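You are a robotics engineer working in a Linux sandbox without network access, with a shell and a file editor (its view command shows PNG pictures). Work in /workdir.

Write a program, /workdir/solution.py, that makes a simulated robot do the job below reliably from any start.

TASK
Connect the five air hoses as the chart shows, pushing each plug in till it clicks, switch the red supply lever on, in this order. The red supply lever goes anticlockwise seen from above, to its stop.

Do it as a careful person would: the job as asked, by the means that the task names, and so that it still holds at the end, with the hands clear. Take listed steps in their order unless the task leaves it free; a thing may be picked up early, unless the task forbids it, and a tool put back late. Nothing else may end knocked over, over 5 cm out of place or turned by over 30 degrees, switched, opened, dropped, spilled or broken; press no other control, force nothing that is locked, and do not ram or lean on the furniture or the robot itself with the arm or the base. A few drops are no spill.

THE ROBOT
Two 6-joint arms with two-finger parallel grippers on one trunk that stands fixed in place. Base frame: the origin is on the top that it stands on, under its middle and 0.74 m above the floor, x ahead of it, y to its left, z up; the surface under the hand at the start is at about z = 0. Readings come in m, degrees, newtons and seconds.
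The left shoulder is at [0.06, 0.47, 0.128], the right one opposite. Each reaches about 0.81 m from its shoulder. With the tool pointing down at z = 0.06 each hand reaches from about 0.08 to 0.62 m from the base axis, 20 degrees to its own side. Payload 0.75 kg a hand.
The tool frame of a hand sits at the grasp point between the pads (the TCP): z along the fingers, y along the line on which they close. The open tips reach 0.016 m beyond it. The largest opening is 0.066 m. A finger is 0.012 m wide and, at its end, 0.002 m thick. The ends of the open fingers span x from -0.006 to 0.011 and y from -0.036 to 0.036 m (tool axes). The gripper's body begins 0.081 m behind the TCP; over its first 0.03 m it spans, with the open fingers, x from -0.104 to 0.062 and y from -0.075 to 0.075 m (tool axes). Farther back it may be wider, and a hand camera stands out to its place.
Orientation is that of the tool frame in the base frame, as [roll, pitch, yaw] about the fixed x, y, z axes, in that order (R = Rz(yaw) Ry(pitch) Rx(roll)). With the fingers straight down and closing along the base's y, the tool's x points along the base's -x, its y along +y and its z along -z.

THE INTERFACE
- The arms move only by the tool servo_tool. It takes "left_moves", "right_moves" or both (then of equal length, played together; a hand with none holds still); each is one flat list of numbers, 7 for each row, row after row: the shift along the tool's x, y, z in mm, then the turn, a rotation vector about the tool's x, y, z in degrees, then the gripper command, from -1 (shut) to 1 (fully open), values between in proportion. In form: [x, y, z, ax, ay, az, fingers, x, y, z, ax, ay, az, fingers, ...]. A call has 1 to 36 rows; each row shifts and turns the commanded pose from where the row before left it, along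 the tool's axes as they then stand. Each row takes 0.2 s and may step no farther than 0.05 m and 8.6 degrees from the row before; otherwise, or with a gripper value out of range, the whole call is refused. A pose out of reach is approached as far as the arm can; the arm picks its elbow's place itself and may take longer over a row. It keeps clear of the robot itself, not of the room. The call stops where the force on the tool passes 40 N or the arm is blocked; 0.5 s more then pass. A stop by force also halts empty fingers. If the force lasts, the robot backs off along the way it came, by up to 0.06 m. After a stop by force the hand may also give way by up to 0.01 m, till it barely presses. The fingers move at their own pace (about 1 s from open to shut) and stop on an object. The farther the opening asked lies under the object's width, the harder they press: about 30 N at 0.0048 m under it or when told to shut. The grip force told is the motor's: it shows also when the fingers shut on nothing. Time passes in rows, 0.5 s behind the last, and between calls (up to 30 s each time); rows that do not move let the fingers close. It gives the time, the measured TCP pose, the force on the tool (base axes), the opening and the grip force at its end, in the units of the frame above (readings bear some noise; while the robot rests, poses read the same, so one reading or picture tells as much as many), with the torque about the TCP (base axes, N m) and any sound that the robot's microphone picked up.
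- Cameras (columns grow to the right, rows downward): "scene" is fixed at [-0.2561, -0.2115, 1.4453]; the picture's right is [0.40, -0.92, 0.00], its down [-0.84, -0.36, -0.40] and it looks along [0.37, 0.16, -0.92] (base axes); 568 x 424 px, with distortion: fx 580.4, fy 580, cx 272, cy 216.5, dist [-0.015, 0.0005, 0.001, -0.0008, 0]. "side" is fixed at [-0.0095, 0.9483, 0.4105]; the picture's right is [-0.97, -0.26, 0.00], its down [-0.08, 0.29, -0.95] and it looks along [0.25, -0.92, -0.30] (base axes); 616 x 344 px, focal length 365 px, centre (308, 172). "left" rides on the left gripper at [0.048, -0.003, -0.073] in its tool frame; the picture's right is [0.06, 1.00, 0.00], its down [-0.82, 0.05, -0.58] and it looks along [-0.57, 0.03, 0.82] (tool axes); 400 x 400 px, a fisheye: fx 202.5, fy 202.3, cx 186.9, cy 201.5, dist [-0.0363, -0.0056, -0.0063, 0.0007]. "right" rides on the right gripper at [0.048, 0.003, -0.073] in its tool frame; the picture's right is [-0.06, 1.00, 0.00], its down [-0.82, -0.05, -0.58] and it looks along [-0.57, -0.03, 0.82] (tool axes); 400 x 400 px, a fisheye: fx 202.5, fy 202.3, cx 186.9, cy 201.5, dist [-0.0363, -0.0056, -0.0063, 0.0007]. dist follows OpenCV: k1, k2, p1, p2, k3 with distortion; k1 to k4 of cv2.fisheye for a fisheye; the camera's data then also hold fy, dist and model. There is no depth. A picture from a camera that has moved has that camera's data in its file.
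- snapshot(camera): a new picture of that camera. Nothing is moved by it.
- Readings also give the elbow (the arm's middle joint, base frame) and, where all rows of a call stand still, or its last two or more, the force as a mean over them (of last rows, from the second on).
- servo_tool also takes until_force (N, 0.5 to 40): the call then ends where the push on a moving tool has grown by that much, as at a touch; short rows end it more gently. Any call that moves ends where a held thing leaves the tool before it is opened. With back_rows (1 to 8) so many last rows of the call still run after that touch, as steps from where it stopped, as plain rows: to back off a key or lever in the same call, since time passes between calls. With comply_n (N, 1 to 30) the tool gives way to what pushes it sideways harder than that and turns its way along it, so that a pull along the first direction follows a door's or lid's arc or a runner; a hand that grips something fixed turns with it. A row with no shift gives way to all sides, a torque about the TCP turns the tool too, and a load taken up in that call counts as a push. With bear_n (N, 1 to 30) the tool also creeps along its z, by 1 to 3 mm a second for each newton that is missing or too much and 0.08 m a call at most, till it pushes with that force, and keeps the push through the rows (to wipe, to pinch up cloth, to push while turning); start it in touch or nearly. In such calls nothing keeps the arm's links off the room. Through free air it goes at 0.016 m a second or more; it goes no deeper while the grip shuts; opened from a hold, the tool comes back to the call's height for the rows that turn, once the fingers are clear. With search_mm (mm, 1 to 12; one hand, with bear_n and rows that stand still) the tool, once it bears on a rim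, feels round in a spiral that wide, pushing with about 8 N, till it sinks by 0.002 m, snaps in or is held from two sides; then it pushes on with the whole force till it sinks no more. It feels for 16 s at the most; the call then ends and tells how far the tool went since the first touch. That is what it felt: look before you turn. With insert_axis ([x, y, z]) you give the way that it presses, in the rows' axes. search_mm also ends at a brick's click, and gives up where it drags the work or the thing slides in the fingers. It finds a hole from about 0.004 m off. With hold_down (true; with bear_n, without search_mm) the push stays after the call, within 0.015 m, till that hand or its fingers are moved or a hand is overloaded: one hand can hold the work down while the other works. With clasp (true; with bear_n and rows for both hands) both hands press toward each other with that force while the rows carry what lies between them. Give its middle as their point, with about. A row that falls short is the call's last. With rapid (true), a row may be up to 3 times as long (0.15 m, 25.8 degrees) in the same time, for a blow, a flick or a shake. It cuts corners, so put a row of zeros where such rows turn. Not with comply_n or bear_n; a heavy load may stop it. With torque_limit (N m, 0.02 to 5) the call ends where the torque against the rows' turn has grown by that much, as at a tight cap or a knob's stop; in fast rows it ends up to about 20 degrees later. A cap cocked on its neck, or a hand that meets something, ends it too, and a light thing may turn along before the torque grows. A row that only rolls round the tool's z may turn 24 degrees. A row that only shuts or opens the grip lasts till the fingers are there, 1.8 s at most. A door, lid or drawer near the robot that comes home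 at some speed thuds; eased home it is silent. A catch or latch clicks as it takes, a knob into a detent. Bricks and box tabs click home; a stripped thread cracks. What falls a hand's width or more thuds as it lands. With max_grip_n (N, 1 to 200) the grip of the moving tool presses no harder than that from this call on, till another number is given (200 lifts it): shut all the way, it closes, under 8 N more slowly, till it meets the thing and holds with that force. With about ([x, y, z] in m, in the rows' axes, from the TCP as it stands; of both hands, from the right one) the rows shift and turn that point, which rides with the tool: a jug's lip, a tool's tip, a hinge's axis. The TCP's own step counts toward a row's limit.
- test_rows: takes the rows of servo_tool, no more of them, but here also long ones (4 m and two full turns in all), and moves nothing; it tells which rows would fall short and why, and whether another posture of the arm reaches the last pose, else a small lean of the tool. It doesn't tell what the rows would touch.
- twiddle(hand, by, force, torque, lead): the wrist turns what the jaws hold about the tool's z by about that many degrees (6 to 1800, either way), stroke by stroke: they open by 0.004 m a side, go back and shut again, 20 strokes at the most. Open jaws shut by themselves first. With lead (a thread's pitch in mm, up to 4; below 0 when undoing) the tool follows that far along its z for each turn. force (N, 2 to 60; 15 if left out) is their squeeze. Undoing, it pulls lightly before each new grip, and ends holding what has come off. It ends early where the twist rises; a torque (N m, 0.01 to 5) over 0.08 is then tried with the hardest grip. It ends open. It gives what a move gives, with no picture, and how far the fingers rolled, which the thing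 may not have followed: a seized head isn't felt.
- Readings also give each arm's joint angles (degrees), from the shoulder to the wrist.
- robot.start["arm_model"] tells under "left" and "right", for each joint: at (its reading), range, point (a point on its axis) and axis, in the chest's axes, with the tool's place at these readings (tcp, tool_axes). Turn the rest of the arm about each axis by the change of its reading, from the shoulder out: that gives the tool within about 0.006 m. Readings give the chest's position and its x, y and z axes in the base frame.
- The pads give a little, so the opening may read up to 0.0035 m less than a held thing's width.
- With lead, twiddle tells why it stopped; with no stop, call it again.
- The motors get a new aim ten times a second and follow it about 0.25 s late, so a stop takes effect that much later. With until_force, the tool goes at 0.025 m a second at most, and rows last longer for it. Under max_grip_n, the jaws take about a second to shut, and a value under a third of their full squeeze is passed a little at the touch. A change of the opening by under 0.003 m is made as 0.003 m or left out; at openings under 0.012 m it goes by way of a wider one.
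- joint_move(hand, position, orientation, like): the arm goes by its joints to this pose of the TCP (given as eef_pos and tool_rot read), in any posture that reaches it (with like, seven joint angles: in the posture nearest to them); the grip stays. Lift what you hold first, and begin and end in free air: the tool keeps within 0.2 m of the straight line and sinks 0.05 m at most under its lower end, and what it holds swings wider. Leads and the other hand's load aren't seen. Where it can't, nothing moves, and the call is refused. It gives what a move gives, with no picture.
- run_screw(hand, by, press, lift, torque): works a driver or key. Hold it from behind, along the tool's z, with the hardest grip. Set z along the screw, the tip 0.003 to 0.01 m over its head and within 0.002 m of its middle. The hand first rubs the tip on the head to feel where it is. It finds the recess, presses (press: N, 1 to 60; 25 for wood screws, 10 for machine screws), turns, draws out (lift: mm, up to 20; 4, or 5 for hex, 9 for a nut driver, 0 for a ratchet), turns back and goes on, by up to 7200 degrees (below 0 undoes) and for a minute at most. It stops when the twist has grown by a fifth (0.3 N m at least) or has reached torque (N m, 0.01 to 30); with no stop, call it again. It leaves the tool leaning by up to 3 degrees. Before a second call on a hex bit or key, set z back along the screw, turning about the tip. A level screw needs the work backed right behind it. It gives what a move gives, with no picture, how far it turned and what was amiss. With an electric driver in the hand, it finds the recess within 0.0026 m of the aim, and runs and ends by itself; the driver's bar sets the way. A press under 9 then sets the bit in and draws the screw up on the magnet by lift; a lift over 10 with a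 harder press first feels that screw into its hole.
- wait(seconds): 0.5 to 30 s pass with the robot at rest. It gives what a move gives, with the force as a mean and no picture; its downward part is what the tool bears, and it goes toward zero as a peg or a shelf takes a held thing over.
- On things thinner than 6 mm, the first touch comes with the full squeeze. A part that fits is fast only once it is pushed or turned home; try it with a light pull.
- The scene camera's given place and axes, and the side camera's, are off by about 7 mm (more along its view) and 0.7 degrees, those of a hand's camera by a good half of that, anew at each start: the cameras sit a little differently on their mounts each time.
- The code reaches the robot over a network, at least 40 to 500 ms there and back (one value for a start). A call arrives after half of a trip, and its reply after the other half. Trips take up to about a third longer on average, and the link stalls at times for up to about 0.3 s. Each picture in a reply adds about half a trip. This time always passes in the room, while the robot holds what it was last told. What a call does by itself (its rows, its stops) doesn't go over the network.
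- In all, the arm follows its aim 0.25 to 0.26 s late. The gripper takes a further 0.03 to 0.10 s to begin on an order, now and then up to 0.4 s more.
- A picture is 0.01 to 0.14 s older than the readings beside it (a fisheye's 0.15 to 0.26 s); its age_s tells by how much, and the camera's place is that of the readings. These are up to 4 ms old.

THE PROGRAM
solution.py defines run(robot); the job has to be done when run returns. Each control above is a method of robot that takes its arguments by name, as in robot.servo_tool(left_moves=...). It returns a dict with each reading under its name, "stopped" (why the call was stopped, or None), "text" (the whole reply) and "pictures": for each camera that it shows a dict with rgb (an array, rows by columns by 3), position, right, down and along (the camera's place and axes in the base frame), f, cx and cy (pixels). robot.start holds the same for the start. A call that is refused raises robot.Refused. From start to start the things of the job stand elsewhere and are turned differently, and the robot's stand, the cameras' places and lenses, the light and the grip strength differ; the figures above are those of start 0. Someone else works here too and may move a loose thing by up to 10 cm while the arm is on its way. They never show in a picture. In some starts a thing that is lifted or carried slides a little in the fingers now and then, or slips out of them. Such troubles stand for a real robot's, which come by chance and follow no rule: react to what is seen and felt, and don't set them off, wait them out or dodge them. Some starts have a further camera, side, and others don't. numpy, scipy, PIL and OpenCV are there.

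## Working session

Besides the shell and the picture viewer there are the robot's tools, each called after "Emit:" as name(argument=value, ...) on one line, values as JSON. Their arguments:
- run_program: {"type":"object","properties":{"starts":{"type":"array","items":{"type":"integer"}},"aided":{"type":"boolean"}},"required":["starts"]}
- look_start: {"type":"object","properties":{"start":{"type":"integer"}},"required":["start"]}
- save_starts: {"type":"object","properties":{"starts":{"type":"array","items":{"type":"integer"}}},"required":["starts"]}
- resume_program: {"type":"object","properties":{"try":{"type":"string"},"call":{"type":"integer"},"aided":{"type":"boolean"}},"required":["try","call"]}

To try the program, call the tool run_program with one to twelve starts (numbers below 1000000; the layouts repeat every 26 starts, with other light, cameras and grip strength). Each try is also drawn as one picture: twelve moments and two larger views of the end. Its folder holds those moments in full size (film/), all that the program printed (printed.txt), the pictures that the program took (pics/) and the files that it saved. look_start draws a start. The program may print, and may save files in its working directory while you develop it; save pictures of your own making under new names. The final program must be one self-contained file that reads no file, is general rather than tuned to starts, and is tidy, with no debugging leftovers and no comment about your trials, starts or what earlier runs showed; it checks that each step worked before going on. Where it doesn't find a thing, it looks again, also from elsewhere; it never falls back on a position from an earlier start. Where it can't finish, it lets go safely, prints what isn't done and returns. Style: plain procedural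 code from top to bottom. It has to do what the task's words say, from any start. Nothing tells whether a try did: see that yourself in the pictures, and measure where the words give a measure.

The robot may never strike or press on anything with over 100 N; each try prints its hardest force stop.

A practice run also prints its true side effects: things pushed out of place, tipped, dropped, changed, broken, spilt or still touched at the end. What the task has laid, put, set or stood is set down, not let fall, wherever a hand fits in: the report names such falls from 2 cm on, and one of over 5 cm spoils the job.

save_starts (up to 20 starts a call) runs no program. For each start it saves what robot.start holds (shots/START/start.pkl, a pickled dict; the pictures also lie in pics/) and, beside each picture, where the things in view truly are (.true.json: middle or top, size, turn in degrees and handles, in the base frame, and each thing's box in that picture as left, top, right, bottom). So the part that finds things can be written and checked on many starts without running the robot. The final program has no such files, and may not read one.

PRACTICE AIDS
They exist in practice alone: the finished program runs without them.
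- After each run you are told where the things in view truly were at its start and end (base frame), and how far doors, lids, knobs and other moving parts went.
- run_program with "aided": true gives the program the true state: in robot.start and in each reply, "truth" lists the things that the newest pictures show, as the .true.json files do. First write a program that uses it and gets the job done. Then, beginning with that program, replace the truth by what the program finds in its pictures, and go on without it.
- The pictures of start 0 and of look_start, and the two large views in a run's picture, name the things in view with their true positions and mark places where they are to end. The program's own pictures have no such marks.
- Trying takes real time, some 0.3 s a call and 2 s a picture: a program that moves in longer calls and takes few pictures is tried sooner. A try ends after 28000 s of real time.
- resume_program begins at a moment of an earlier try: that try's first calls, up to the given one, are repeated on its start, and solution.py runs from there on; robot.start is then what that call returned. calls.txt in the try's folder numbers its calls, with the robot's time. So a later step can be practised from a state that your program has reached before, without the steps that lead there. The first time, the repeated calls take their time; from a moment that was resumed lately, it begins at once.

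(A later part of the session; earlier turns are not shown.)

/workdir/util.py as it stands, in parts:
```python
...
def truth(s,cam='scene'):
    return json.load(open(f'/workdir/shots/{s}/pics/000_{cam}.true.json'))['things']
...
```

```bash
cd /workdir && cat src/10_head.py
```

```text
"""Connect five air hoses as the chart shows, then switch the supply lever on.

Each hand first calibrates its joints and its camera on the ports, the plugs and its own
fingertips. Then, plug by plug: look, pick the plug from above, bring its stem onto the port's
axis by the hand camera, and push straight until it clicks. The lever comes last.
Lengths are in metres and angles in degrees; poses are true ones in the base frame.
"""
from types import SimpleNamespace as Record

import cv2
import numpy as np
from scipy.optimize import least_squares
from scipy.spatial.transform import Rotation

HANDS = ('left', 'right')
SIDE = {'left': 1, 'right': -1}

# Hue and saturation of the coloured hoses against the grey bench.
TINTS = {'green': (135, 0.53), 'blue': (218, 0.68), 'yellow': (45, 0.75), 'red': (1, 0.69)}
COLOURS = ('green', 'blue', 'yellow', 'red', 'black')

# The rail, measured from the point under the lever's pivot: x away from the robot, y to its left.
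PORT_NAMES = ('START 2', 'START 1', 'SUPPLY P1', 'SUPPLY P2', 'MAIN 14', 'MAIN 1', 'MAIN 4', 'MAIN 2',
              'CYLINDER A', 'CYLINDER B')
PORT_X, PORT_Z = -0.052, 0.045
PORT_Y = (0.1400, 0.0950, 0.0255, -0.0240, -0.0945, -0.1405, -0.1865, -0.2325, -0.3060, -0.4205)
PORT_DEPTH = 0.015
MAIN_VALVE = ((-0.042, -0.256, 0.016), (0.018, -0.072, 0.074))
RAIL_BOXES = (((-0.047, -0.545, 0.0), (0.030, 0.230, 0.015)),
              ((-0.042, -0.490, 0.0), (0.020, 0.165, 0.075)),
              ((-0.052, -0.431, 0.035), (-0.040, 0.150, 0.055)),
              ((-0.010, -0.046, 0.070), (0.010, 0.010, 0.099)),
              ((-0.020, 0.103, 0.070), (0.010, 0.133, 0.085)))
LEVER_Z, LEVER_LENGTH = 0.091, 0.044

# A plug, along its axis from the middle of its hexagonal body.
BODY_HALF, BODY_RADIUS, STEM_TIP, COLLAR_END, LYING_Z = 0.013, 0.0092, 0.029, -0.022, 0.008
HOSE_SPAN = 0.35

# The hand, in the tool frame.
FULL_OPENING, FINGER_TIP_Z = 0.066, 0.016
FINGER_CORNERS = np.array([[0.009, -0.033, 0.016], [0.009, 0.033, 0.016]])
GRIP_POINT = np.array([0.003, 0.0, FINGER_TIP_Z - LYING_Z])
JOINTS = [0, 1, 3, 4, 5, 6]
JOINT_STIFFNESS = np.array([70.0, 300.0, 330.0, 78.0, 130.0, 10.0])
WRIST_TO_TCP, MAX_STRETCH, MAX_WRIST_TURN = 0.2, 0.572, 169


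class Unfinished(Exception):
    """The job cannot be carried on."""


# ---------------------------------------------------------------- geometry

def unit(v):
    return v / np.linalg.norm(v, axis=-1, keepdims=True)


def wrapped(angle):
    return (angle + 180) % 360 - 180


def heading(yaw):
    return np.array([np.cos(np.radians(yaw)), np.sin(np.radians(yaw)), 0.0])


def bearing(v):
    return np.degrees(np.arctan2(v[1], v[0]))


def turn(vector):
    """Rotation matrix of a rotation vector given in radians."""
    return cv2.Rodrigues(np.asarray(vector, float))[0]


def turn_vector(matrix):
    return Rotation.from_matrix(matrix).as_rotvec()


def attitude(yaw, lean=0.0, pitch=0.0):
    """Axes whose x has this heading, rolled about x by lean and raised by pitch."""
    yaw, lean, pitch = np.radians([yaw, lean, pitch])
    return turn([0, 0, yaw]) @ turn([lean, 0, 0]) @ turn([0, -pitch, 0])


def tool_axes(angles):
    """The tool pointing down, its camera looking along the heading."""
    return attitude(*angles) * [-1, 1, -1]


def from_rail(rail, points):
    return np.asarray(points) @ attitude(rail[2]).T + [rail[0], rail[1], 0]


def to_rail(rail, points):
    return (np.asarray(points) - [rail[0], rail[1], 0]) @ attitude(rail[2])


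def port_place(rail, port):
    return from_rail(rail, [PORT_X, PORT_Y[port], PORT_Z])


def corners(box):
    return np.array([[box[i][0], box[j][1], box[k][2]] for i in (0, 1) for j in (0, 1) for k in (0, 1)])


def ring(x, radius, count=12, phase=0.0):
    """Points of a circle round the x axis."""
    a = np.radians(phase) + np.arange(count) * 2 * np.pi / count
    return np.c_[np.full(count, x), radius * np.cos(a), radius * np.sin(a)]


# ---------------------------------------------------------------- cameras

def camera_axes(cam):
    return np.array([cam['right'], cam['down'], cam['along']])


def project(cam, points):
    local = (np.asarray(points, float) - cam['position']) @ camera_axes(cam).T
    x, y, z = local[..., 0], local[..., 1], local[..., 2]
    k, r = cam.get('dist', np.zeros(5)), np.hypot(x, y) + 1e-12
    if cam.get('model') == 'fisheye':
        t = np.arctan2(r, z)
        s = t * np.polyval([k[3], k[2], k[1], k[0], 1], t * t) / r
    else:
        t = r / np.maximum(z, 1e-3)
        s = t * np.polyval([k[4], k[1], k[0], 1], t * t) / r
    return np.stack([cam['f'] * x * s + cam['cx'], cam.get('fy', cam['f']) * y * s + cam['cy']], -1)


def pixels_per_metre(cam, point):
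    return cam['f'] / np.linalg.norm(point - cam['position'])


def sample(cam, image, points):
    """The image's values where a grid of points is seen."""
    uv = project(cam, points).astype(np.float32)
    return cv2.remap(image, uv[..., 0], uv[..., 1], cv2.INTER_LINEAR)


def outline(cam, points):
    """Convex outline of these points in the picture."""
    uv = project(cam, points)
    return uv[cv2.convexHull(uv.astype(np.float32), returnPoints=False)[:, 0]]


def outside(polygon, pixels):
    """How far the pixels lie outside a convex outline; negative inside."""
    along = unit(np.roll(polygon, -1, 0) - polygon + 1e-9)
    normals = np.c_[along[:, 1], -along[:, 0]]
    return (pixels @ normals.T - (polygon * normals).sum(1)).max(-1)


# ---------------------------------------------------------------- the arms

def forward(arm, q):
    """Place, axes and Jacobian of the tool at these joint angles (radians)."""
    axes, shift, joint_points, joint_axes = np.eye(3), np.zeros(3), [], []
    for axis, point, change in zip(arm.joint_axes, arm.joint_points, q - arm.model_q):
        joint_points.append(axes @ point + shift)
        joint_axes.append(axes @ axis)
        step = turn(axis * change)
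        shift = axes @ (point - step @ point) + shift
        axes = axes @ step
    place = axes @ arm.model_place + shift
    jacobian = np.hstack([np.cross(joint_axes, place - np.array(joint_points)), joint_axes]).T
    return place, axes @ arm.model_axes, jacobian


def inverse(arm, place, axes, q):
    for _ in range(12):
        at, now, jacobian = forward(arm, q)
        error = np.r_[place - at, turn_vector(axes @ now.T)]
        if np.abs(error).max() < 2e-5:
            break
        step = np.linalg.solve(jacobian.T @ jacobian + 1e-5 * np.eye(6), jacobian.T @ error)
        q = q + step / max(1.0, np.abs(step).max() / 0.5)
    return q


def read_pose(reply, hand):
    axes = Rotation.from_euler('xyz', reply[hand + '_tool_rot'], degrees=True).as_matrix()
    return np.array(reply[hand + '_eef_pos']), axes


def take_readings(job, reply):
    job.reply = reply
    for arm in job.arms.values():
        rough = np.radians(reply[arm.hand + '_joint angles'])[JOINTS]
        arm.q = inverse(arm, *read_pose(reply, arm.hand), rough)
        arm.force = np.array(reply[arm.hand + '_ft_force'])
        arm.width = reply[arm.hand + '_gripper_width']


def make_arm(start, hand):
    """errors: joint offsets, then the camera's shift and turn on its mount."""
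    model, chest, cam = start['arm_model'][hand], np.array(start['chest position']), start['pictures'][hand]
    place, axes = read_pose(start, hand)
    model_axes = Rotation.from_matrix(np.array(model['tool_axes']).T).as_matrix()
    mount_axes = Rotation.from_matrix(camera_axes(cam) @ axes).as_matrix()
    return Record(hand=hand, side=SIDE[hand], model_q=np.radians(model['at'])[JOINTS],
                  joint_axes=unit(np.array(model['axis'])[JOINTS]),
                  joint_points=np.array(model['point'])[JOINTS] + chest,
                  shoulder=np.array(model['point'][1]) + chest,
                  model_place=np.array(model['tcp']) + chest, model_axes=model_axes,
                  mount_place=axes.T @ (cam['position'] - place), mount_axes=mount_axes,
                  errors=np.zeros(12), command=(place, axes), place=place, angles=np.zeros(3),
                  opening=FULL_OPENING, fingers=None, corner_pixels=None)


def tool_pose(arm):
    """Where the tool truly is, by the last readings."""
    return forward(arm, arm.q + arm.errors[:6])[:2]


def placed_camera(arm, cam, place, axes, errors):
    """The hand's camera as it truly stands on a tool with this pose."""
    right, down, along = turn(errors[9:]) @ arm.mount_axes @ axes.T
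    position = place + axes @ (arm.mount_place + errors[6:9] @ arm.mount_axes)
    return dict(cam, position=position, right=right, down=down, along=along, tool=(place, axes))


def true_camera(arm, cam, errors=None):
    errors = arm.errors if errors is None else errors
    return placed_camera(arm, cam, *forward(arm, cam['q'] + errors[:6])[:2], errors)


def snapshot(job, arm):
    cam = dict(job.robot.snapshot(camera=arm.hand)['pictures'][arm.hand], hand=arm.hand)
    axes = Rotation.from_matrix(camera_axes(cam).T @ arm.mount_axes).as_matrix()
    cam['q'] = inverse(arm, cam['position'] - axes @ arm.mount_place, axes, arm.q)
    cam['image'] = balanced(cam['rgb'])
    return true_camera(arm, cam)


def play(job, arm, poses, **options):
    """Run the hand through these commanded poses, one row each. Tells whether it got through."""
    grip = float(np.clip(2 * arm.opening / FULL_OPENING - 1, -1, 1))
    for first in range(0, len(poses), 36):
        rows = []
        for place, axes in poses[first:first + 36]:
            rows += [*(arm.command[1].T @ (place - arm.command[0]) * 1000),
                     *np.degrees(turn_vector(arm.command[1].T @ axes)), grip]
            arm.command = (place, axes)
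        rows = [round(float(value), 4) for value in rows]
        take_readings(job, job.robot.servo_tool(**{arm.hand + '_moves': rows}, **options))
        job.heard += str(job.reply.get('heard', ''))
        if job.reply['stopped']:
            arm.command = read_pose(job.reply, arm.hand)
            arm.place, arm.angles = tool_pose(arm)[0], measured_angles(arm)
            return False
    return True


def measured_angles(arm):
    axes = tool_pose(arm)[1] * [-1, 1, -1]
    yaw, lean, pitch = Rotation.from_matrix(axes).as_euler('ZXY', degrees=True)
    return np.array([arm.angles[0] + wrapped(yaw - arm.angles[0]), lean, -pitch])


def steps_between(start, end, step, degrees=8.0):
    """Commanded poses from one (excluded) to another, none farther than a row may go."""
    vector = turn_vector(end[1] @ start[1].T)
    count = int(np.ceil(max(np.linalg.norm(end[0] - start[0]) / step,
                            np.degrees(np.linalg.norm(vector)) / degrees, 1e-6)))
    return [(start[0] + (end[0] - start[0]) * t, turn(vector * t) @ start[1])
            for t in np.arange(1, count + 1) / count]


def move(job, arm, *legs, rest=0, **options):
    """Take the tool along legs of (place, angles, metres a row), then keep still for rest rows."""
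    poses, q = [arm.command], arm.q + arm.errors[:6]
    for place, angles, step in legs:
        place, angles = np.array(place, float), np.array(angles, float)
        count = int(np.ceil(max(np.linalg.norm(place - arm.place) / step,
                                np.linalg.norm(angles - arm.angles) / 7.5, 1e-6)))
        for t in np.arange(1, count + 1) / count:
            at, axes = arm.place + (place - arm.place) * t, tool_axes(arm.angles + (angles - arm.angles) * t)
            q = inverse(arm, at, axes, q)
            true, read = forward(arm, q), forward(arm, q - arm.errors[:6])
            poses += steps_between(poses[-1], (at + read[0] - true[0], read[1] @ true[1].T @ axes), 0.049, 8.5)
        arm.place, arm.angles = place, angles
    return play(job, arm, poses[1:] + poses[-1:] * rest, **options)


def set_fingers(job, arm, opening):
    arm.opening = opening
    play(job, arm, [arm.command])
```

```bash
cd /workdir && cat src/20_vision.py
```

```text
# ---------------------------------------------------------------- seeing

def balanced(rgb):
    """The picture divided by the colour of the grey bench, which fills most of it."""
    pixels = rgb[::3, ::3].reshape(-1, 3).astype(np.float32)
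    top = pixels.max(1)
    grey = pixels[(top - pixels.min(1) < 0.22 * top) & (top > 0.55 * np.percentile(top, 88))]
    return rgb.astype(np.float32) / np.median(grey if len(grey) else pixels + 1, 0)


def colour_maps(image, reach):
    """For each hose colour, how much of every pixel has it. Black is told from what lies within reach px."""
    hue, saturation, value = cv2.split(cv2.cvtColor(cv2.GaussianBlur(image, (0, 0), 0.5), cv2.COLOR_RGB2HSV))
    strength = saturation * value / (value + 0.1)
    maps = {name: np.clip((strength / full - 0.15) / 0.7, 0, 1) * (np.abs(wrapped(hue - tint)) < 24)
            * np.clip((value - 0.25) / 0.15, 0, 1) for name, (tint, full) in TINTS.items()}
    size = 2 * int(reach) + 1
    around = cv2.morphologyEx(cv2.GaussianBlur(np.minimum(value, 1.1), (0, 0), 1.5), cv2.MORPH_CLOSE,
                              cv2.getStructuringElement(cv2.MORPH_ELLIPSE, (size, size)))
    maps['black'] = (np.clip((0.8 - value / np.maximum(around, 0.05)) / 0.45, 0, 1) * (around > 0.5)
                     * np.clip((0.4 - strength) / 0.12, 0, 1))
    return maps


def peaks(score, least, apart):
    """Places of the local maxima of a map, the highest first."""
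    found, score = [], score.copy()
    while len(found) < 12:
        _, top, _, (column, row) = cv2.minMaxLoc(score)
        if top < least:
            break
        found.append((row, column))
        cv2.circle(score, (column, row), int(apart), -1.0, -1)
    return found


def plane_grid(origin, first, second, first_span, second_span, step):
    a, b = np.meshgrid(np.arange(*first_span, step), np.arange(*second_span, step), indexing='ij')
    return origin + a[..., None] * np.asarray(first) + b[..., None] * np.asarray(second)


def bench_grid(height, step):
    return plane_grid([0, 0, height], [1, 0, 0], [0, 1, 0], (-0.1, 0.7), (-0.7, 0.7), step)


def find_main_valve(cam):
    """A rough rail pose (x, y, heading) from the big blue block, or None."""
    low, high = np.array(MAIN_VALVE)
    grid = bench_grid(high[2] - 0.012, 0.002)
    blue = (sample(cam, colour_maps(cam['image'], 3)['blue'], grid) > 0.5).astype(np.uint8)
    blue = cv2.morphologyEx(cv2.morphologyEx(blue, cv2.MORPH_OPEN, np.ones((5, 5))), cv2.MORPH_CLOSE, np.ones((9, 9)))
    count, labels, stats, _ = cv2.connectedComponentsWithStats(blue)
    if count < 2:
        return None
    points = grid[labels == 1 + stats[1:, 4].argmax()][:, :2]
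    middle, sides, angle = cv2.minAreaRect(points.astype(np.float32))
    yaw = (angle + (90 if sides[0] > sides[1] else 0) + 90) % 180 - 90
    if not 0.85 < max(sides) / (high[1] - low[1]) < 1.35 or not 0.04 < min(sides) < 0.13:
        return None
    return np.r_[middle - (attitude(yaw) @ (low + high) / 2)[:2], yaw]


def find_bores(cam, rail, around, sideways, upright):
    """Dark bores in blue collars on the ports' plane near a point: (place, pixel, score), best first."""
    step, edge = 0.0004, 16
    spans = [(-half - edge * step, half + (edge + 0.5) * step) for half in (upright, sideways)]
    grid = plane_grid(around, [0, 0, 1], heading(rail[2] + 90), *spans, step)
    face = sample(cam, cam['image'], grid)
    radius = (np.hypot(*np.mgrid[-edge:edge + 1, -edge:edge + 1]) * step).astype(np.float32)
    pattern, within = np.clip((radius - 0.0023) / 0.0014, 0, 1), (radius < 0.006).astype(np.float32)
    blueness = face[..., 2] - face[..., 0]
    score = sum(np.nan_to_num(cv2.matchTemplate(layer, pattern, cv2.TM_CCOEFF_NORMED, mask=within), 0, 0, 0, 0)
                for layer in (blueness, face[..., 2])) / 2
    collar = cv2.matchTemplate(blueness, pattern * within / (pattern * within).sum(), cv2.TM_CCORR)
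    score = (score * (collar > 0.15)).astype(np.float32)
    found = []
    for row, column in peaks(score, 0.58, 0.012 / step):
        window = np.s_[max(row - 3, 0):row + 4, max(column - 3, 0):column + 4]
        weight = np.maximum(score[window] - 0.85 * score[row, column], 0)[..., None]
        place = (grid[edge:-edge, edge:-edge][window] * weight).sum((0, 1)) / weight.sum()
        found.append((place, project(cam, place), score[row, column]))
    return found


def learn_fingers(arm, cams):
    """The open fingers are what stays dark in all pictures; their corners locate the camera."""
    light = np.percentile([cv2.GaussianBlur(cam['image'].max(2), (0, 0), 0.6) for cam in cams], 85, axis=0)
    light = light.astype(np.float32)
    arm.fingers = cv2.dilate((light < 0.6).astype(np.uint8), np.ones((5, 5))) > 0
    on_tool = placed_camera(arm, cams[0], np.zeros(3), np.eye(3), np.zeros(12))
    arm.corner_pixels = []
    for side, (u, v) in zip((-1, 1), project(on_tool, FINGER_CORNERS).astype(int)):
        patch = cv2.resize(light[v - 28:v + 28, u - 28:u + 28], None, fx=4, fy=4)
        dark = patch < (np.percentile(patch, 4) + np.percentile(patch, 70)) / 2
        labels = cv2.connectedComponents(cv2.morphologyEx(dark.astype(np.uint8), cv2.MORPH_OPEN, np.ones((3, 3))))[1]
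        rows, columns = np.nonzero(labels == 1 + np.bincount(labels[-1], minlength=2)[1:].argmax())
        corner = (rows + 0.8 * side * columns).argmin()
        arm.corner_pixels.append((np.array([columns[corner], rows[corner]]) + 0.5) / 4 - 0.5 + [u - 28, v - 28])


def free_view(job, cam):
    """Which pixels can show the open bench: not the fingers, the rail, seated plugs or the robot."""
    hidden = job.arms[cam['hand']].fingers.astype(np.uint8)
    solids = [from_rail(job.rail, corners(((low[0], y, low[2]), (high[0], min(y + 0.05, high[1]), high[2]))))
              for low, high in RAIL_BOXES for y in np.arange(low[1], high[1], 0.05)]
    solids += [port_place(job.rail, port) + corners(((-0.032, -0.012, -0.01), (0, 0.012, 0.01))) @ attitude(job.rail[2]).T
               for port in job.seated]
    for (x, y), radius, top in robot_posts(job):
        solids.append(np.vstack([ring(z, radius)[:, [1, 2, 0]] for z in (0, top)]) + [x, y, 0])
    for solid in solids:
        if (unit(solid - cam['position']) @ cam['along']).min() > 0.1:
            cv2.fillConvexPoly(hidden, np.round(outline(cam, solid)).astype(np.int32), 1)
    return (hidden == 0).astype(np.float32)


def robot_posts(job):
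    """The robot's own feet as upright cylinders: (middle, radius, top)."""
    posts = [((0.0, 0.0), 0.040, 0.035), ((0.0, 0.0), 0.028, 0.09), ((-0.015, 0.0), 0.02, 0.3)]
    for arm in job.arms.values():
        posts += [(arm.shoulder[:2], 0.100, 0.012), (arm.shoulder[:2], 0.065, 0.16)]
    return posts


def fit_plug(cam, seen, trust, pose_of, guess, spread):
    """Fit the outline of a plug's body to a colour map. pose_of turns the numbers into place and axes."""
    body = np.vstack([ring(x, BODY_RADIUS, 6) for x in (-BODY_HALF, BODY_HALF)])
    metal = [np.vstack([ring(-BODY_HALF, 0.005), ring(COLLAR_END - 0.01, 0.004)]),
             np.vstack([ring(BODY_HALF, 0.003), ring(STEM_TIP, 0.003)])]

    def shape(points, numbers):
        place, axes = pose_of(numbers)
        return outline(cam, place + points @ axes.T)

    numbers = guess = np.array(guess, float)
    for softness in (2.0, 1.0):
        border = shape(body, numbers)
        low = np.clip(border.min(0) - 8, 0, None).astype(int)
        high = np.minimum(border.max(0) + 9, seen.shape[::-1]).astype(int)
        pixels = np.mgrid[low[0]:max(high[0], low[0]), low[1]:max(high[1], low[1])].reshape(2, -1).T
        pixels = pixels[outside(border, pixels) < 3.5 * softness]
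        weight = trust[pixels[:, 1], pixels[:, 0]].copy()
        place, axes = pose_of(numbers)
        ahead = (cam['position'] - place) @ axes[:, 0]
        for part, in_front in zip(metal, (ahead < -BODY_HALF, ahead > BODY_HALF)):
            weight[(outside(shape(part, numbers), pixels) < 1) & (in_front | (outside(border, pixels) > 2))] = 0
        value = seen[pixels[:, 1], pixels[:, 0]]
        if weight.sum() < 30:
            return numbers, 1.0

        def misfit(trial):
            model = 0.5 - 0.5 * np.tanh(outside(shape(body, trial), pixels) / softness)
            return np.r_[(model - value) * weight / 0.3, (trial - guess) / spread]

        result = least_squares(misfit, numbers, x_scale=spread, diff_step=None, max_nfev=15, ftol=1e-3)
        numbers = result.x
    return numbers, 0.3 * np.sqrt((result.fun[:len(weight)] ** 2).sum() / (weight ** 2).sum())


def hose_evidence(cam, seen, place, yaw):
    """How clearly a hose leaves a lying plug backward, straight or bent."""
    length, bend = np.meshgrid(np.arange(0.005, 0.035, 0.002), np.arange(-30.0, 30.1, 2.5))
    local = np.stack([COLLAR_END - length * np.sinc(bend * length / np.pi), bend * length ** 2 / 2,
                      -np.minimum(length / 10, 0.004)], -1)
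    return max(sample(cam, seen, place + (local + [0, side, 0]) @ attitude(yaw).T).mean(1).max()
               for side in (-0.002, 0, 0.002))


def find_plugs(job, cam, colours=COLOURS):
    """The plugs that lie on the bench in a hand camera's picture, taken with open fingers."""
    step, height = 0.0015, cam['position'][2]
    maps, free = colour_maps(cam['image'], 0.024 * cam['f'] / height), free_view(job, cam)
    cam['maps'], cam['free'] = maps, free
    span = (-min(1.4 * height, 0.5), min(1.4 * height, 0.5))
    grid = plane_grid([*cam['position'][:2], LYING_Z], [1, 0, 0], [0, 1, 0], span, span, step)
    on_bench = (to_rail(job.rail, grid)[..., 0] < 0.04) & (np.abs(grid[..., 1]) < 0.62) & (grid[..., 0] > -0.08)
    disc = cv2.getStructuringElement(cv2.MORPH_ELLIPSE, (11, 11)).astype(np.float32)
    plugs = []
    for colour in colours:
        seen = maps[colour] * free
        trust = free * (sum(maps[other] for other in TINTS if other != colour) < 0.4)
        plan = sample(cam, seen, grid) * on_bench
        for spot in peaks(cv2.filter2D(plan.astype(np.float32), -1, disc / disc.sum()), 0.55, 0.022 / step):
            plug = examine_plug(cam, seen, trust, grid[spot])
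            if plug and all(np.linalg.norm(plug.place - other.place) > 0.012 for other in plugs):
                plug.colour = colour
                plugs.append(plug)
    return plugs


def examine_plug(cam, seen, trust, spot):
    """The plug at a blob of its colour, or None where the blob is something else."""
    box = plane_grid(np.zeros(3), [1, 0, 0], [0, 1, 0], (-0.012, 0.0125), (-0.007, 0.0075), 0.002)
    yaws = np.arange(0, 360, 10)
    rating = [sample(cam, seen, spot + box @ attitude(yaw).T).mean() + 0.4 * hose_evidence(cam, seen, spot, yaw)
              for yaw in yaws]

    def pose_of(numbers):
        lying = np.array([numbers[0], numbers[1], LYING_Z])
        return lying + unit(cam['position'] - lying) * numbers[3], attitude(numbers[2])

    numbers, misfit = fit_plug(cam, seen, trust, pose_of, [spot[0], spot[1], yaws[np.argmax(rating)], 0.0],
                               np.array([0.004, 0.004, 12.0, 0.002]))
    place, yaw = np.array([numbers[0], numbers[1], LYING_Z]), numbers[2]
    behind, before = hose_evidence(cam, seen, place, yaw), hose_evidence(cam, seen, place, yaw + 180)
    visible = sample(cam, trust, place + 1.3 * box @ attitude(yaw).T).mean()
    if misfit > 0.3 or visible < 0.55 or max(behind, before) < 0.15:
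        return None
    return Record(place=place, yaw=wrapped(yaw + (180 if before > behind else 0)), misfit=misfit,
                  sure=abs(behind - before), visible=visible, raised=numbers[3], pixel=project(cam, place),
                  sharpness=pixels_per_metre(cam, place) * (1 - 2 * misfit) * visible ** 2)
```

```bash
cd /workdir && cat src/30_calib.py; cat util.py
```

```text
# ---------------------------------------------------------------- calibration

ERROR_SPREAD = np.r_[np.radians([0.8, 0.7, 0.7, 2.0, 2.0, 2.5]), 0.004, 0.004, 0.006, np.radians([0.5] * 3)]


def calibrate(job):
    """Adjust both arms' errors, the rail's pose and the places of lying plugs to all sightings."""
    arms = [job.arms[hand] for hand in HANDS]
    guess = np.r_[arms[0].errors, arms[1].errors, job.rail, np.ravel([place[:2] for place in job.marks])]
    expected = np.r_[np.zeros(24), guess[24:]]
    spread = np.r_[ERROR_SPREAD, ERROR_SPREAD, 0.03, 0.03, 4.0, np.full(len(guess) - 27, 0.03)]
    ports = [[PORT_X, y, PORT_Z] for y in PORT_Y]
    known = {}

    def misfit(numbers):
        marks = numbers[27:].reshape(-1, 2)
        places = np.vstack([from_rail(numbers[24:27], ports), np.c_[marks, np.full(len(marks), LYING_Z)]])
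        parts = []
        for arm, errors in zip(arms, numbers[:24].reshape(2, 12)):
            views = [view for view in job.views if view.cam['hand'] == arm.hand]
            key = (arm.hand, errors.tobytes())
            if key not in known:
                known[key] = [true_camera(arm, view.cam, errors) for view in views]
            for view, cam in zip(views, known[key]):
                parts.append((project(cam, places[view.marks]) - view.pixels) / view.blur)
            if arm.corner_pixels and views:
                on_tool = placed_camera(arm, views[0].cam, np.zeros(3), np.eye(3), errors)
                parts.append((project(on_tool, FINGER_CORNERS) - arm.corner_pixels) / 0.5)
        pixels = np.concatenate([part.ravel() for part in parts])
        return np.r_[pixels / (1 + (pixels / 2.5) ** 2) ** 0.3, (numbers - expected) / spread]

    numbers = least_squares(misfit, guess, x_scale=spread, max_nfev=25, ftol=1e-4).x
    arms[0].errors, arms[1].errors, job.rail = numbers[:12], numbers[12:24], numbers[24:27]
    job.marks = [np.r_[xy, LYING_Z] for xy in numbers[27:].reshape(-1, 2)]


def add_view(job, cam, marks, pixels, blur):
    """Note where landmarks were seen: the ports come first in their numbering, then job.marks."""
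    if len(marks):
        job.views.append(Record(cam=cam, marks=list(marks), pixels=np.array(pixels), blur=blur))


def sight_ports(job, cam):
    """Note the bores that a picture shows between the fingers."""
    ports, pixels = [], []
    for port in range(len(PORT_Y)):
        place = port_place(job.rail, port)
        if port not in job.seated and abs(unit(place - cam['position']) @ cam['right']) < 0.5:
            for _, pixel, score in find_bores(cam, job.rail, place, 0.016, 0.016)[:1]:
                if score > 0.68:
                    ports.append(port)
                    pixels.append(pixel)
    add_view(job, cam, ports, pixels, 0.5)
    return len(ports)


def sight_valve_end(job, cam, ports):
    """Tell two neighbouring ports by this: only one of them sits on the blue block."""
    middle = (port_place(job.rail, ports[0]) + port_place(job.rail, ports[1])) / 2
    bores = [bore for bore in find_bores(cam, job.rail, middle, 0.1, 0.035) if bore[2] > 0.68]
    bores.sort(key=lambda bore: -to_rail(job.rail, bore[0])[1])
    blue = colour_maps(cam['image'], 3)['blue']
    beside = np.array([[[0.01, y, z] for y in (-0.014, 0.014) for z in (-0.008, 0.0)]]) @ attitude(job.rail[2]).T
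    on_blue = [sample(cam, blue, bore[0] + beside).mean() > 0.4 for bore in bores]
    wanted = [MAIN_VALVE[0][1] < PORT_Y[port] < MAIN_VALVE[1][1] for port in ports]
    for i in range(len(bores) - 1):
        gap = np.linalg.norm(bores[i][0] - bores[i + 1][0]) / (PORT_Y[ports[0]] - PORT_Y[ports[1]])
        if on_blue[i:i + 2] == wanted and 0.7 < gap < 1.4:
            add_view(job, cam, ports, [bores[i][1], bores[i + 1][1]], 0.5)
            return True
    return False


def look_from(job, arm, place, yaw=0.0, pitch=0.0):
    """Go there over the top of everything with open fingers and take a picture."""
    arm.opening, angles = FULL_OPENING, (yaw, 0, pitch)
    legs = [(place, angles, 0.045)]
    if min(arm.place[2], place[2]) < 0.13 and np.linalg.norm((arm.place - place)[:2]) > 0.16:
        legs = [([*arm.place[:2], max(arm.place[2], 0.15)], arm.angles, 0.045),
                ([*place[:2], max(place[2], 0.15)], angles, 0.045)] + legs
    move(job, arm, *legs, rest=2)
    return snapshot(job, arm)


def lookout(arm):
    """Where a hand waits out of the other's way and sees its half of the bench."""
    return np.array([0.235, 0.27 * arm.side, 0.35])


def find_rail(job):
    for arm in job.arms.values():
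        take_readings(job, job.robot.joint_move(hand=arm.hand, position=lookout(arm).tolist(),
                                                orientation=[180, 0, 180]))
        arm.place, arm.command = lookout(arm), (lookout(arm), tool_axes((0, 0, 0)))
    scene = dict(job.robot.snapshot(camera='scene')['pictures']['scene'])
    job.scene = dict(scene, image=balanced(scene['rgb']))
    job.rail = find_main_valve(job.scene)
    for place in ([0.30, 0.08, 0.3], [0.38, 0.12, 0.32], [0.24, 0.02, 0.3]):
        if job.rail is None:
            job.rail = find_main_valve(look_from(job, job.arms['left'], np.array(place)))
    if job.rail is None:
        raise Unfinished('the valve rail was not found')


def survey(job):
    """Calibrate each hand along its part of the rail, then on the plugs seen from several sides."""
    pictures = []
    for arm, ends, others in ((job.arms['left'], (3, 4), (0, 2, 5)), (job.arms['right'], (7, 8), (9, 6))):
        def before(y, back, height):
            place = from_rail(job.rail, [PORT_X - back, y, height])
            return within_reach(arm, place)

        middle, cams = (PORT_Y[ends[0]] + PORT_Y[ends[1]]) / 2, []
        for aside, back in ((0, 0.09), (0.03, 0.11), (-0.03, 0.11), (0, 0.07), (0.06, 0.09), (-0.06, 0.09)):
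            cams.append(look_from(job, arm, before(middle + aside, back, 0.085), job.rail[2]))
            if sight_valve_end(job, cams[-1], ends):
                break
        else:
            raise Unfinished('the ports were not found')
        calibrate(job)
        stops = [(PORT_Y[port], 0.06, 0.07, 0) for port in others[::-1]]
        stops += [(PORT_Y[others[0]] - 0.05 * arm.side, 0.14, 0.13, -25), (middle, 0.14, 0.13, 25)]
        for y, back, height, yaw in stops:
            cams.append(look_from(job, arm, before(y, back, height), job.rail[2] + yaw * arm.side))
            if sight_ports(job, cams[-1]):
                calibrate(job)
        for x, y, yaw in ((0.2, 0.06, 100), (0.2, 0.1, -10), (0.22, 0.3, -100)):
            cams.append(look_from(job, arm, np.array([x, y * arm.side, 0.2]), yaw * arm.side))
        cams.append(look_from(job, arm, lookout(arm)))
        learn_fingers(arm, cams)
        calibrate(job)
        pictures += cams
    colours = []
    for cam in pictures:
        cam = true_camera(job.arms[cam['hand']], cam)
        plugs = [plug for plug in find_plugs(job, cam) if plug.visible > 0.9 and plug.misfit < 0.2]
        marks = []
        for plug in plugs:
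            near = [i for i, place in enumerate(job.marks)
                    if colours[i] == plug.colour and np.linalg.norm(place - plug.place) < 0.03]
            if not near:
                colours.append(plug.colour)
                job.marks.append(plug.place)
            marks.append(len(PORT_Y) + (near[0] if near else len(colours) - 1))
        add_view(job, cam, marks, [plug.pixel for plug in plugs], 0.7)
    calibrate(job)
    return pictures


def within_reach(arm, place):
    """The place, drawn toward the shoulder as far as an upright tool needs it."""
    offset = (place - arm.shoulder)[:2]
    limit = np.sqrt((MAX_STRETCH - 0.01) ** 2 - (place[2] + WRIST_TO_TCP - arm.shoulder[2]) ** 2)
    return np.r_[arm.shoulder[:2] + offset * min(1, limit / np.linalg.norm(offset)), place[2]]


def begin(robot):
    job = Record(robot=robot, arms={hand: make_arm(robot.start, hand) for hand in HANDS}, heard='',
                 rail=None, views=[], marks=[], seated={})
    take_readings(job, robot.start)
    return job
import cv2, numpy as np, pickle, json
def load(s):
    return pickle.load(open(f'/workdir/shots/{s}/start.pkl','rb'))
def truth(s,cam='scene'):
    return json.load(open(f'/workdir/shots/{s}/pics/000_{cam}.true.json'))['things']
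def save(name,rgb):
    cv2.imwrite('/workdir/v/'+name+'.png',cv2.cvtColor(np.ascontiguousarray(rgb),cv2.COLOR_RGB2BGR))
def up(im,k,interp=cv2.INTER_CUBIC):
    return cv2.resize(im,None,fx=k,fy=k,interpolation=interp)
def grid(ims,n):
    h=max(i.shape[0] for i in ims); w=max(i.shape[1] for i in ims)
    r=(len(ims)+n-1)//n
    out=np.zeros((r*h,n*w,3),np.uint8)
    for k,i in enumerate(ims):
        out[(k//n)*h:(k//n)*h+i.shape[0],(k%n)*w:(k%n)*w+i.shape[1]]=i
    return out
def rd(p):
    return cv2.cvtColor(cv2.imread(p),cv2.COLOR_BGR2RGB)
```

View /workdir/start0/pics/000_scene.png

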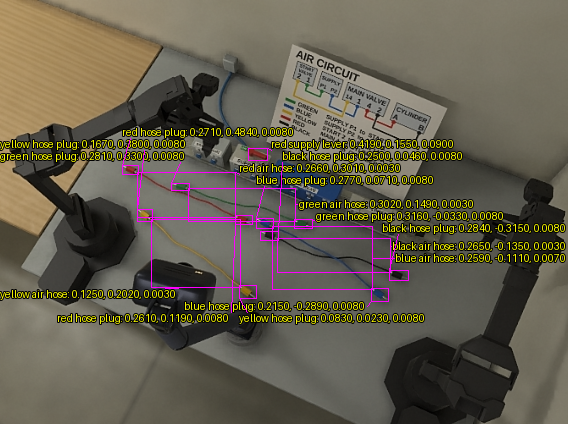

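View /workdir/start0/pics/000_left.png

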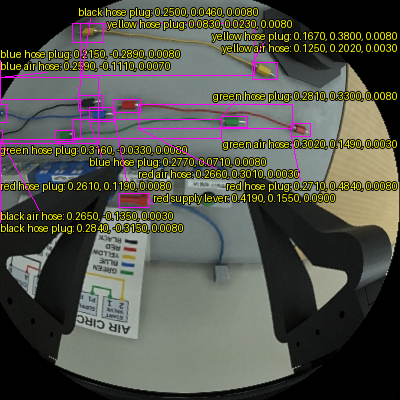

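```bash
cd /workdir && cat t4.py | head -60; python3 -c "
from util import *
t=truth(0)
for x in t: print(x)
"; ls runs
```

```text
from util import *; from cam import *; from kin import *
from lib0 import pose
from scipy.optimize import least_squares
import sys
np.set_printoptions(precision=2,suppress=True,linewidth=200)
def bench(im):
    p=im[20:160,60:330].reshape(-1,3).astype(float)
    p=p[(p.max(1)-p.min(1)<0.25*p.max(1))&(p.max(1)>60)]
    return np.median(p,0)
def blobs(c):
    X,Y=np.meshgrid(np.arange(0.45,-0.05,-0.001),np.arange(0.6,-0.6,-0.001),indexing='ij')
    P=np.stack([X,Y,0*X+0.008],-1)
    uv=project(c,P).astype(np.float32)
    n=cv2.remap(c['rgb'],uv[...,0],uv[...,1],cv2.INTER_LINEAR)/bench(c['rgb'])
    hsv=cv2.cvtColor(n.astype(np.float32),cv2.COLOR_RGB2HSV); H,S_,V=hsv.transpose(2,0,1)
    near=np.linalg.norm(P-c['position'],axis=-1)<1.6*c['position'][2]
    dark=cv2.dilate(cv2.morphologyEx((V<0.45).astype(np.uint8),cv2.MORPH_OPEN,np.ones((5,5))),np.ones((9,9)))>0
    out=[]
    for name,h0 in (('red',0),('yellow',45),('green',135),('blue',218)):
        m=((abs((H-h0+180)%360-180)<22)&(S_>0.38)&(V>0.3)).astype(np.uint8)
        m=cv2.morphologyEx(m,cv2.MORPH_OPEN,cv2.getStructuringElement(2,(11,11)))
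        k,lab,st,ce=cv2.connectedComponentsWithStats(m)
        for i in range(1,k):
            if 380<st[i,4]<900 and near[lab==i].all() and not dark[lab==i].any():
                out.append((name,project(c,[0.45-ce[i,1]*.001,0.6-ce[i,0]*.001,0.008])))
    return out
def true_plugs(s):
    T=truth(s); out=[]
    for t in T:
        if 'plug' in t['name']:
            col=t['name'].split()[0]; cs=np.array([x for x in T if x['name']==col+' air hose'][0]['corners'])
            c=np.array(t['centre']); e=cs[np.linalg.norm(cs-c,axis=1).argmin()]
            d=(c-e)/np.linalg.norm(c-e); out.append((col,c-0.008*d,d))
    return out
PY=np.array([0.309,0.2645,0.195,0.1455,0.0755,0.029,-0.017,-0.063,-0.137,-0.2515])-0.169
def holes(c,P):
    a,b=np.meshgrid(np.arange(-0.022,0.022,0.0004),np.arange(-0.022,0.022,0.0004))
    uv=project(c,P+np.stack([0*a,-a,-b],-1)).astype(np.float32)
    im=cv2.remap(c['rgb'],uv[...,0],uv[...,1],cv2.INTER_CUBIC).astype(np.float32)
    r=np.hypot(*np.mgrid[-16:17,-16:17])*0.4
    T=np.clip((r-2.3)/1.4,0,1).astype(np.float32); M=(r<6).astype(np.float32)
    m=np.nan_to_num(cv2.matchTemplate(im[...,2]-im[...,0],T,cv2.TM_CCOEFF_NORMED,mask=M),0,0,0)
    m2=np.nan_to_num(cv2.matchTemplate(im[...,2],T,cv2.TM_CCOEFF_NORMED,mask=M),0,0,0)
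    m=(m+m2)/2
    j=np.unravel_index(m.argmax(),m.shape)
    return uv[j[0]+16,j[1]+16],m.max()
if __name__=='__main__':
  ALL={}
  for s in (0,3,6,16):
    L=pickle.load(open(f'runs/008_start{s}/log.pkl','rb')); st=L[0][1]; TP=true_plugs(s)
    piv=np.array([t for t in truth(s) if 'lever' in t['name']][0]['pivot'])
    for h in ('left','right'):
        m=arm_model(st,h); obs=[]
        for l in L:
            if l[0]!='snap' or l[1]!=h: continue
            c=l[3]; p,R=pose(l[5],h); q=ik(m,p,R,np.radians(l[5][h+'_joint angles'])[JOINTS])
            pts=[]
            for col,uv in blobs(c):
                cand=[(np.linalg.norm(project(c,P)-uv),i) for i,(k,P,d) in enumerate(TP) if k==col]
                e,i=min(cand)
{'name': 'green air hose', 'centre': [0.302, 0.149, 0.003], 'corners': [[0.284, 0.303, 0.008], [0.316, -0.006, 0.008], [0.316, -0.006, 0.008], [0.284, 0.303, 0.008]], 'top_z': 0.008, 'box': [188, 188, 295, 221]}
{'name': 'green hose plug', 'centre': [0.281, 0.33, 0.008], 'size': [0.016, 0.018, 0.042], 'yaw': 100.0, 'tilt': 90, 'foot_top_z': [0.0, 0.016], 'box': [171, 183, 189, 190]}
{'name': 'green hose plug', 'centre': [0.316, -0.033, 0.008], 'size': [0.016, 0.018, 0.042], 'yaw': -90.0, 'tilt': 90, 'foot_top_z': [0.0, 0.016], 'box': [294, 219, 312, 228]}
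{'name': 'blue air hose', 'centre': [0.259, -0.111, 0.007], 'corners': [[0.222, -0.262, 0.008], [0.222, -0.262, 0.008], [0.275, 0.045, 0.008], [0.275, 0.045, 0.008]], 'top_z': 0.011, 'box': [272, 226, 372, 289]}
{'name': 'blue hose plug', 'centre': [0.277, 0.071, 0.008], 'size': [0.016, 0.018, 0.042], 'yaw': 177.0, 'tilt': 90, 'foot_top_z': [-0.004, 0.02], 'box': [256, 218, 273, 228]}
{'name': 'blue hose plug', 'centre': [0.215, -0.289, 0.008], 'size': [0.016, 0.018, 0.042], 'yaw': -14.0, 'tilt': 90, 'foot_top_z': [-0.004, 0.02], 'box': [371, 288, 388, 301]}
{'name': 'yellow air hose', 'centre': [0.125, 0.202, 0.003], 'corners': [[0.089, 0.05, 0.008], [0.089, 0.05, 0.008], [0.161, 0.353, 0.008], [0.161, 0.353, 0.008]], 'top_z': 0.008, 'box': [151, 219, 240, 287]}
{'name': 'yellow hose plug', 'centre': [0.167, 0.38, 0.008], 'size': [0.016, 0.018, 0.042], 'yaw': 33.0, 'tilt': 90, 'foot_top_z': [0.0, 0.016], 'box': [137, 209, 152, 221]}
{'name': 'yellow hose plug', 'centre': [0.083, 0.023, 0.008], 'size': [0.016, 0.018, 0.042], 'yaw': 47.0, 'tilt': 90, 'foot_top_z': [0.0, 0.016], 'box': [239, 285, 256, 298]}
{'name': 'red air hose', 'centre': [0.266, 0.301, 0.003], 'corners': [[0.271, 0.457, 0.008], [0.261, 0.146, 0.008], [0.261, 0.146, 0.008], [0.271, 0.457, 0.008]], 'top_z': 0.008, 'box': [137, 172, 235, 217]}
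{'name': 'red hose plug', 'centre': [0.271, 0.484, 0.008], 'size': [0.016, 0.018, 0.042], 'yaw': 57.0, 'tilt': 90, 'foot_top_z': [0.0, 0.016], 'box': [122, 165, 138, 174]}
{'name': 'red hose plug', 'centre': [0.261, 0.119, 0.008], 'size': [0.016, 0.018, 0.042], 'yaw': 42.0, 'tilt': 90, 'foot_top_z': [0.0, 0.016], 'box': [235, 215, 252, 224]}
{'name': 'black air hose', 'centre': [0.265, -0.135, 0.003], 'corners': [[0.25, 0.019, 0.008], [0.284, -0.288, 0.008], [0.284, -0.288, 0.008], [0.25, 0.019, 0.008]], 'top_z': 0.008, 'box': [277, 238, 390, 272]}
{'name': 'black hose plug', 'centre': [0.25, 0.046, 0.008], 'size': [0.016, 0.018, 0.042], 'yaw': 128.0, 'tilt': 90, 'foot_top_z': [0.0, 0.016], 'box': [260, 231, 278, 240]}
{'name': 'black hose plug', 'centre': [0.284, -0.315, 0.008], 'size': [0.016, 0.018, 0.042], 'yaw': 79.0, 'tilt': 90, 'foot_top_z': [0.0, 0.016], 'box': [389, 270, 408, 280]}
{'name': 'red supply lever', 'centre': [0.419, 0.155, 0.09], 'handles': [[0.419, 0.141, 0.091]], 'moves': 'turns', 'axis': [0.0, 0.0, 1.0], 'pivot': [0.419, 0.169, 0.09], 'now': 0.0, 'shut_open': [0.0, 90.0], 'box': [248, 148, 267, 160]}
003_start1
004_start1
005_start1
006_start1
007_start1
008_start0
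008_start16
008_start3
008_start6
```

```bash
cd /workdir && cat lib0.py | head -120; ls runs/007_start1 runs/007_start1/pics | head -40; cat runs/007_start1/printed.txt | head -80
```

```text
import numpy as np, time, pickle, cv2
from scipy.spatial.transform import Rotation as Rot
def pose(r,h):
    return np.array(r[h+'_eef_pos']), Rot.from_euler('xyz',r[h+'_tool_rot'],degrees=True).as_matrix()
def down(yaw=0,pitch=0):
    return Rot.from_euler('z',yaw,degrees=True).as_matrix()@Rot.from_euler('y',-pitch,degrees=True).as_matrix()@np.diag([-1.,1,-1])
def rows(p0,R0,p1,R1,g,step=0.03,turn=7):
    rv=Rot.from_matrix(R0.T@R1).as_rotvec()
    n=max(1,int(np.ceil(max(np.linalg.norm(p1-p0)/step,np.degrees(np.linalg.norm(rv))/turn))))
    out=[];R=R0
    for i in range(n):
        out+=list(R.T@(p1-p0)/n*1000)+list(np.degrees(rv)/n)+[g]
        R=R@Rot.from_rotvec(rv/n).as_matrix()
    return [float(x) for x in out]
S={}
LOG=[]
def init(robot):
    S['robot']=robot; S['r']=robot.start
    for h in ('left','right'):
        S[h]=dict(zip('pR',pose(robot.start,h)),g=1)
def show(h,tag):
    r=S['r']
    print(tag,r['time'],r[h+'_eef_pos'],r[h+'_tool_rot'],r[h+'_ft_force'],r[h+'_gripper_width'],r.get('stopped'),[ (k,v) for k,v in r.items() if 'sound' in k])
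def servo(h,rw,tag='',**k):
    S['r']=S['robot'].servo_tool(**{h+'_moves':[float(x) for x in rw]},**k)
    LOG.append(('servo',h,tag,S[h]['p'].copy(),S[h]['R'].copy(),{a:b for a,b in S['r'].items() if a!='truth'}))
    if tag: show(h,tag)
    return S['r']
def go(h,p,R=None,g=None,tag='',extra=[],step=0.03,**k):
    a=S[h]; p=np.array(p,float)
    R=a['R'] if R is None else R
    a['g']=a['g'] if g is None else g
    rw=rows(a['p'],a['R'],p,R,a['g'],step)+extra
    a['p'],a['R']=p,R
    return servo(h,rw,tag,**k)
def snap(c,tag=''):
    r=S['robot'].snapshot(camera=c)
    LOG.append(('snap',c,tag,r['pictures'][c],r.get('truth'),{a:b for a,b in S['r'].items() if a not in('truth','pictures')}))
    return r
def dump(): pickle.dump(LOG,open('log.pkl','wb'))
runs/007_start1:
calls.txt
film
film.png
log.pkl
pics
printed.txt
solution.py

runs/007_start1/pics:
031_left.json
031_left.png
033_left.json
033_left.png
035_left.json
035_left.png
037_left.json
037_left.png
040_left.json
040_left.png
042_left.json
042_left.png
044_left.json
044_left.png
046_left.json
046_left.png
049_left.json
049_left.png
051_left.json
051_left.png
053_left.json
053_left.png
055_left.json
055_left.png
058_left.json
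058_left.png
060_left.json
060_left.png
062_left.json
062_left.png
pre 26.8 [0.3353, 0.0805, 0.0555] [-179.8, 0.2, 179.9] [-6.1, 7.7, -1.4] 0.017 None []
fw 27.8 [0.338, 0.0794, 0.0558] [-179.9, 0.1, 179.8] [-5.5, 7.7, -1.3] 0.017 None []
([0.333, 0.075, 0.048], 89)
fw 29.2 [0.3419, 0.0798, 0.0563] [-179.9, 0.1, 179.8] [-6.6, 7.8, -0.4] 0.017 None []
([0.337, 0.075, 0.048], 89)
fw 30.6 [0.3458, 0.0801, 0.0565] [-179.9, 0.1, 179.8] [-5.6, 7.5, -0.7] 0.017 None []
([0.341, 0.076, 0.049], 89)
fw 31.9 [0.3496, 0.0796, 0.0556] [-179.8, 0.1, 179.8] [-6.0, 8.5, -0.6] 0.017 None []
([0.344, 0.075, 0.048], 89)
fw 33.2 [0.3517, 0.0787, 0.0557] [-179.9, 0.0, 179.6] [-7.6, 7.8, -1.0] 0.017 None []
([0.347, 0.074, 0.048], 89)
F3 34.6 [0.3524, 0.0787, 0.055] [179.9, -0.1, 179.7] [-9.5, 7.6, -1.1] 0.017 None []
([0.347, 0.074, 0.047], 89) [ 0.008  0.004  0.001 -0.001 -0.008  0.014] [-0.14, -0.14, -0.02]
F6 35.9 [0.3547, 0.0791, 0.0536] [179.9, -0.2, -180.0] [-9.9, 6.5, -2.2] 0.017 None []
([0.35, 0.075, 0.046], 89) [ 0.015  0.009  0.001 -0.001 -0.015  0.027] [0.09, 0.06, -0.01]
F9 37.3 [0.3568, 0.0789, 0.0537] [179.8, -0.2, 179.9] [-15.0, 9.6, -2.0] 0.017 None []
([0.352, 0.075, 0.046], 89) [ 0.023  0.013  0.002 -0.002 -0.023  0.041] [-0.13, -0.07, 0.01]
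F12 38.6 [0.3601, 0.0789, 0.0535] [-180.0, 0.1, 179.9] [-16.3, 6.8, -1.6] 0.017 None []
([0.355, 0.075, 0.045], 89) [ 0.031  0.018  0.003 -0.003 -0.03   0.054] [-0.1, -0.15, -0.04]
F15 39.9 [0.3615, 0.0783, 0.0535] [-180.0, 0.0, -179.8] [-22.8, 11.9, -0.7] 0.017 None []
([0.357, 0.074, 0.045], 89) [ 0.038  0.022  0.004 -0.003 -0.038  0.068] [-0.12, 0.01, 0.05]
F18 41.2 [0.3631, 0.0779, 0.0536] [179.7, -0.4, -179.8] [-26.8, 13.5, 1.0] 0.017 None []
([0.358, 0.074, 0.045], 89) [ 0.046  0.026  0.004 -0.004 -0.045  0.081] [-0.12, 0.07, 0.11]
F21 42.6 [0.3657, 0.0777, 0.0534] [179.6, -0.3, -178.6] [-30.9, 13.6, -1.1] 0.017 None []
([0.361, 0.074, 0.045], 89) [ 0.054  0.031  0.005 -0.005 -0.053  0.095] [-0.12, -0.52, 0.3]
['heard: snap'] ['stopped', 'text', 'time', 'chest position', 'chest axes', 'heard', 'truth', 'pictures']
F24 44.0 [0.3663, 0.0784, 0.0535] [179.3, -0.4, -178.1] [0.4, -1.0, 0.7] 0.017 stopped in row 2 (left hand): the force on the tool passed its limit at 40 N (the readings are from after the stop); the commanded pose is now the measured one []
([0.361, 0.074, 0.045], 88) [ 0.061  0.035  0.006 -0.005 -0.061  0.109] [-0.05, 0.04, 0.02]
['stops so far: 1, the hardest at 40 N', 'stopped in row 2 (left hand): the force on the tool passed its limit at 40 N (the readings are from after the stop); the commanded pose is now the measured one'] ['stopped', 'text', 'time', 'chest position', 'chest axes', 'stops so far', 'stopped in row 2 (left hand)', 'truth', 'pictures']
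F27 45.5 [0.3662, 0.0783, 0.0536] [179.1, -0.6, -178.2] [-7.5, 5.7, 1.7] 0.017 None []
([0.361, 0.074, 0.046], 88) [ 0.069  0.039  0.007 -0.006 -0.068  0.122] [-0.08, -0.34, 0.05]
['stops so far: 1, the hardest at 40 N'] ['stopped', 'text', 'time', 'chest position', 'chest axes', 'stops so far', 'truth', 'pictures']
F30 46.9 [0.3662, 0.0781, 0.0536] [179.2, -0.6, -178.2] [-11.6, 7.9, 2.8] 0.017 None []
([0.361, 0.074, 0.046], 88) [ 0.077  0.044  0.007 -0.007 -0.076  0.136] [-0.16, -0.41, 0.0]
['stops so far: 1, the hardest at 40 N'] ['stopped', 'text', 'time', 'chest position', 'chest axes', 'stops so far', 'truth', 'pictures']
```

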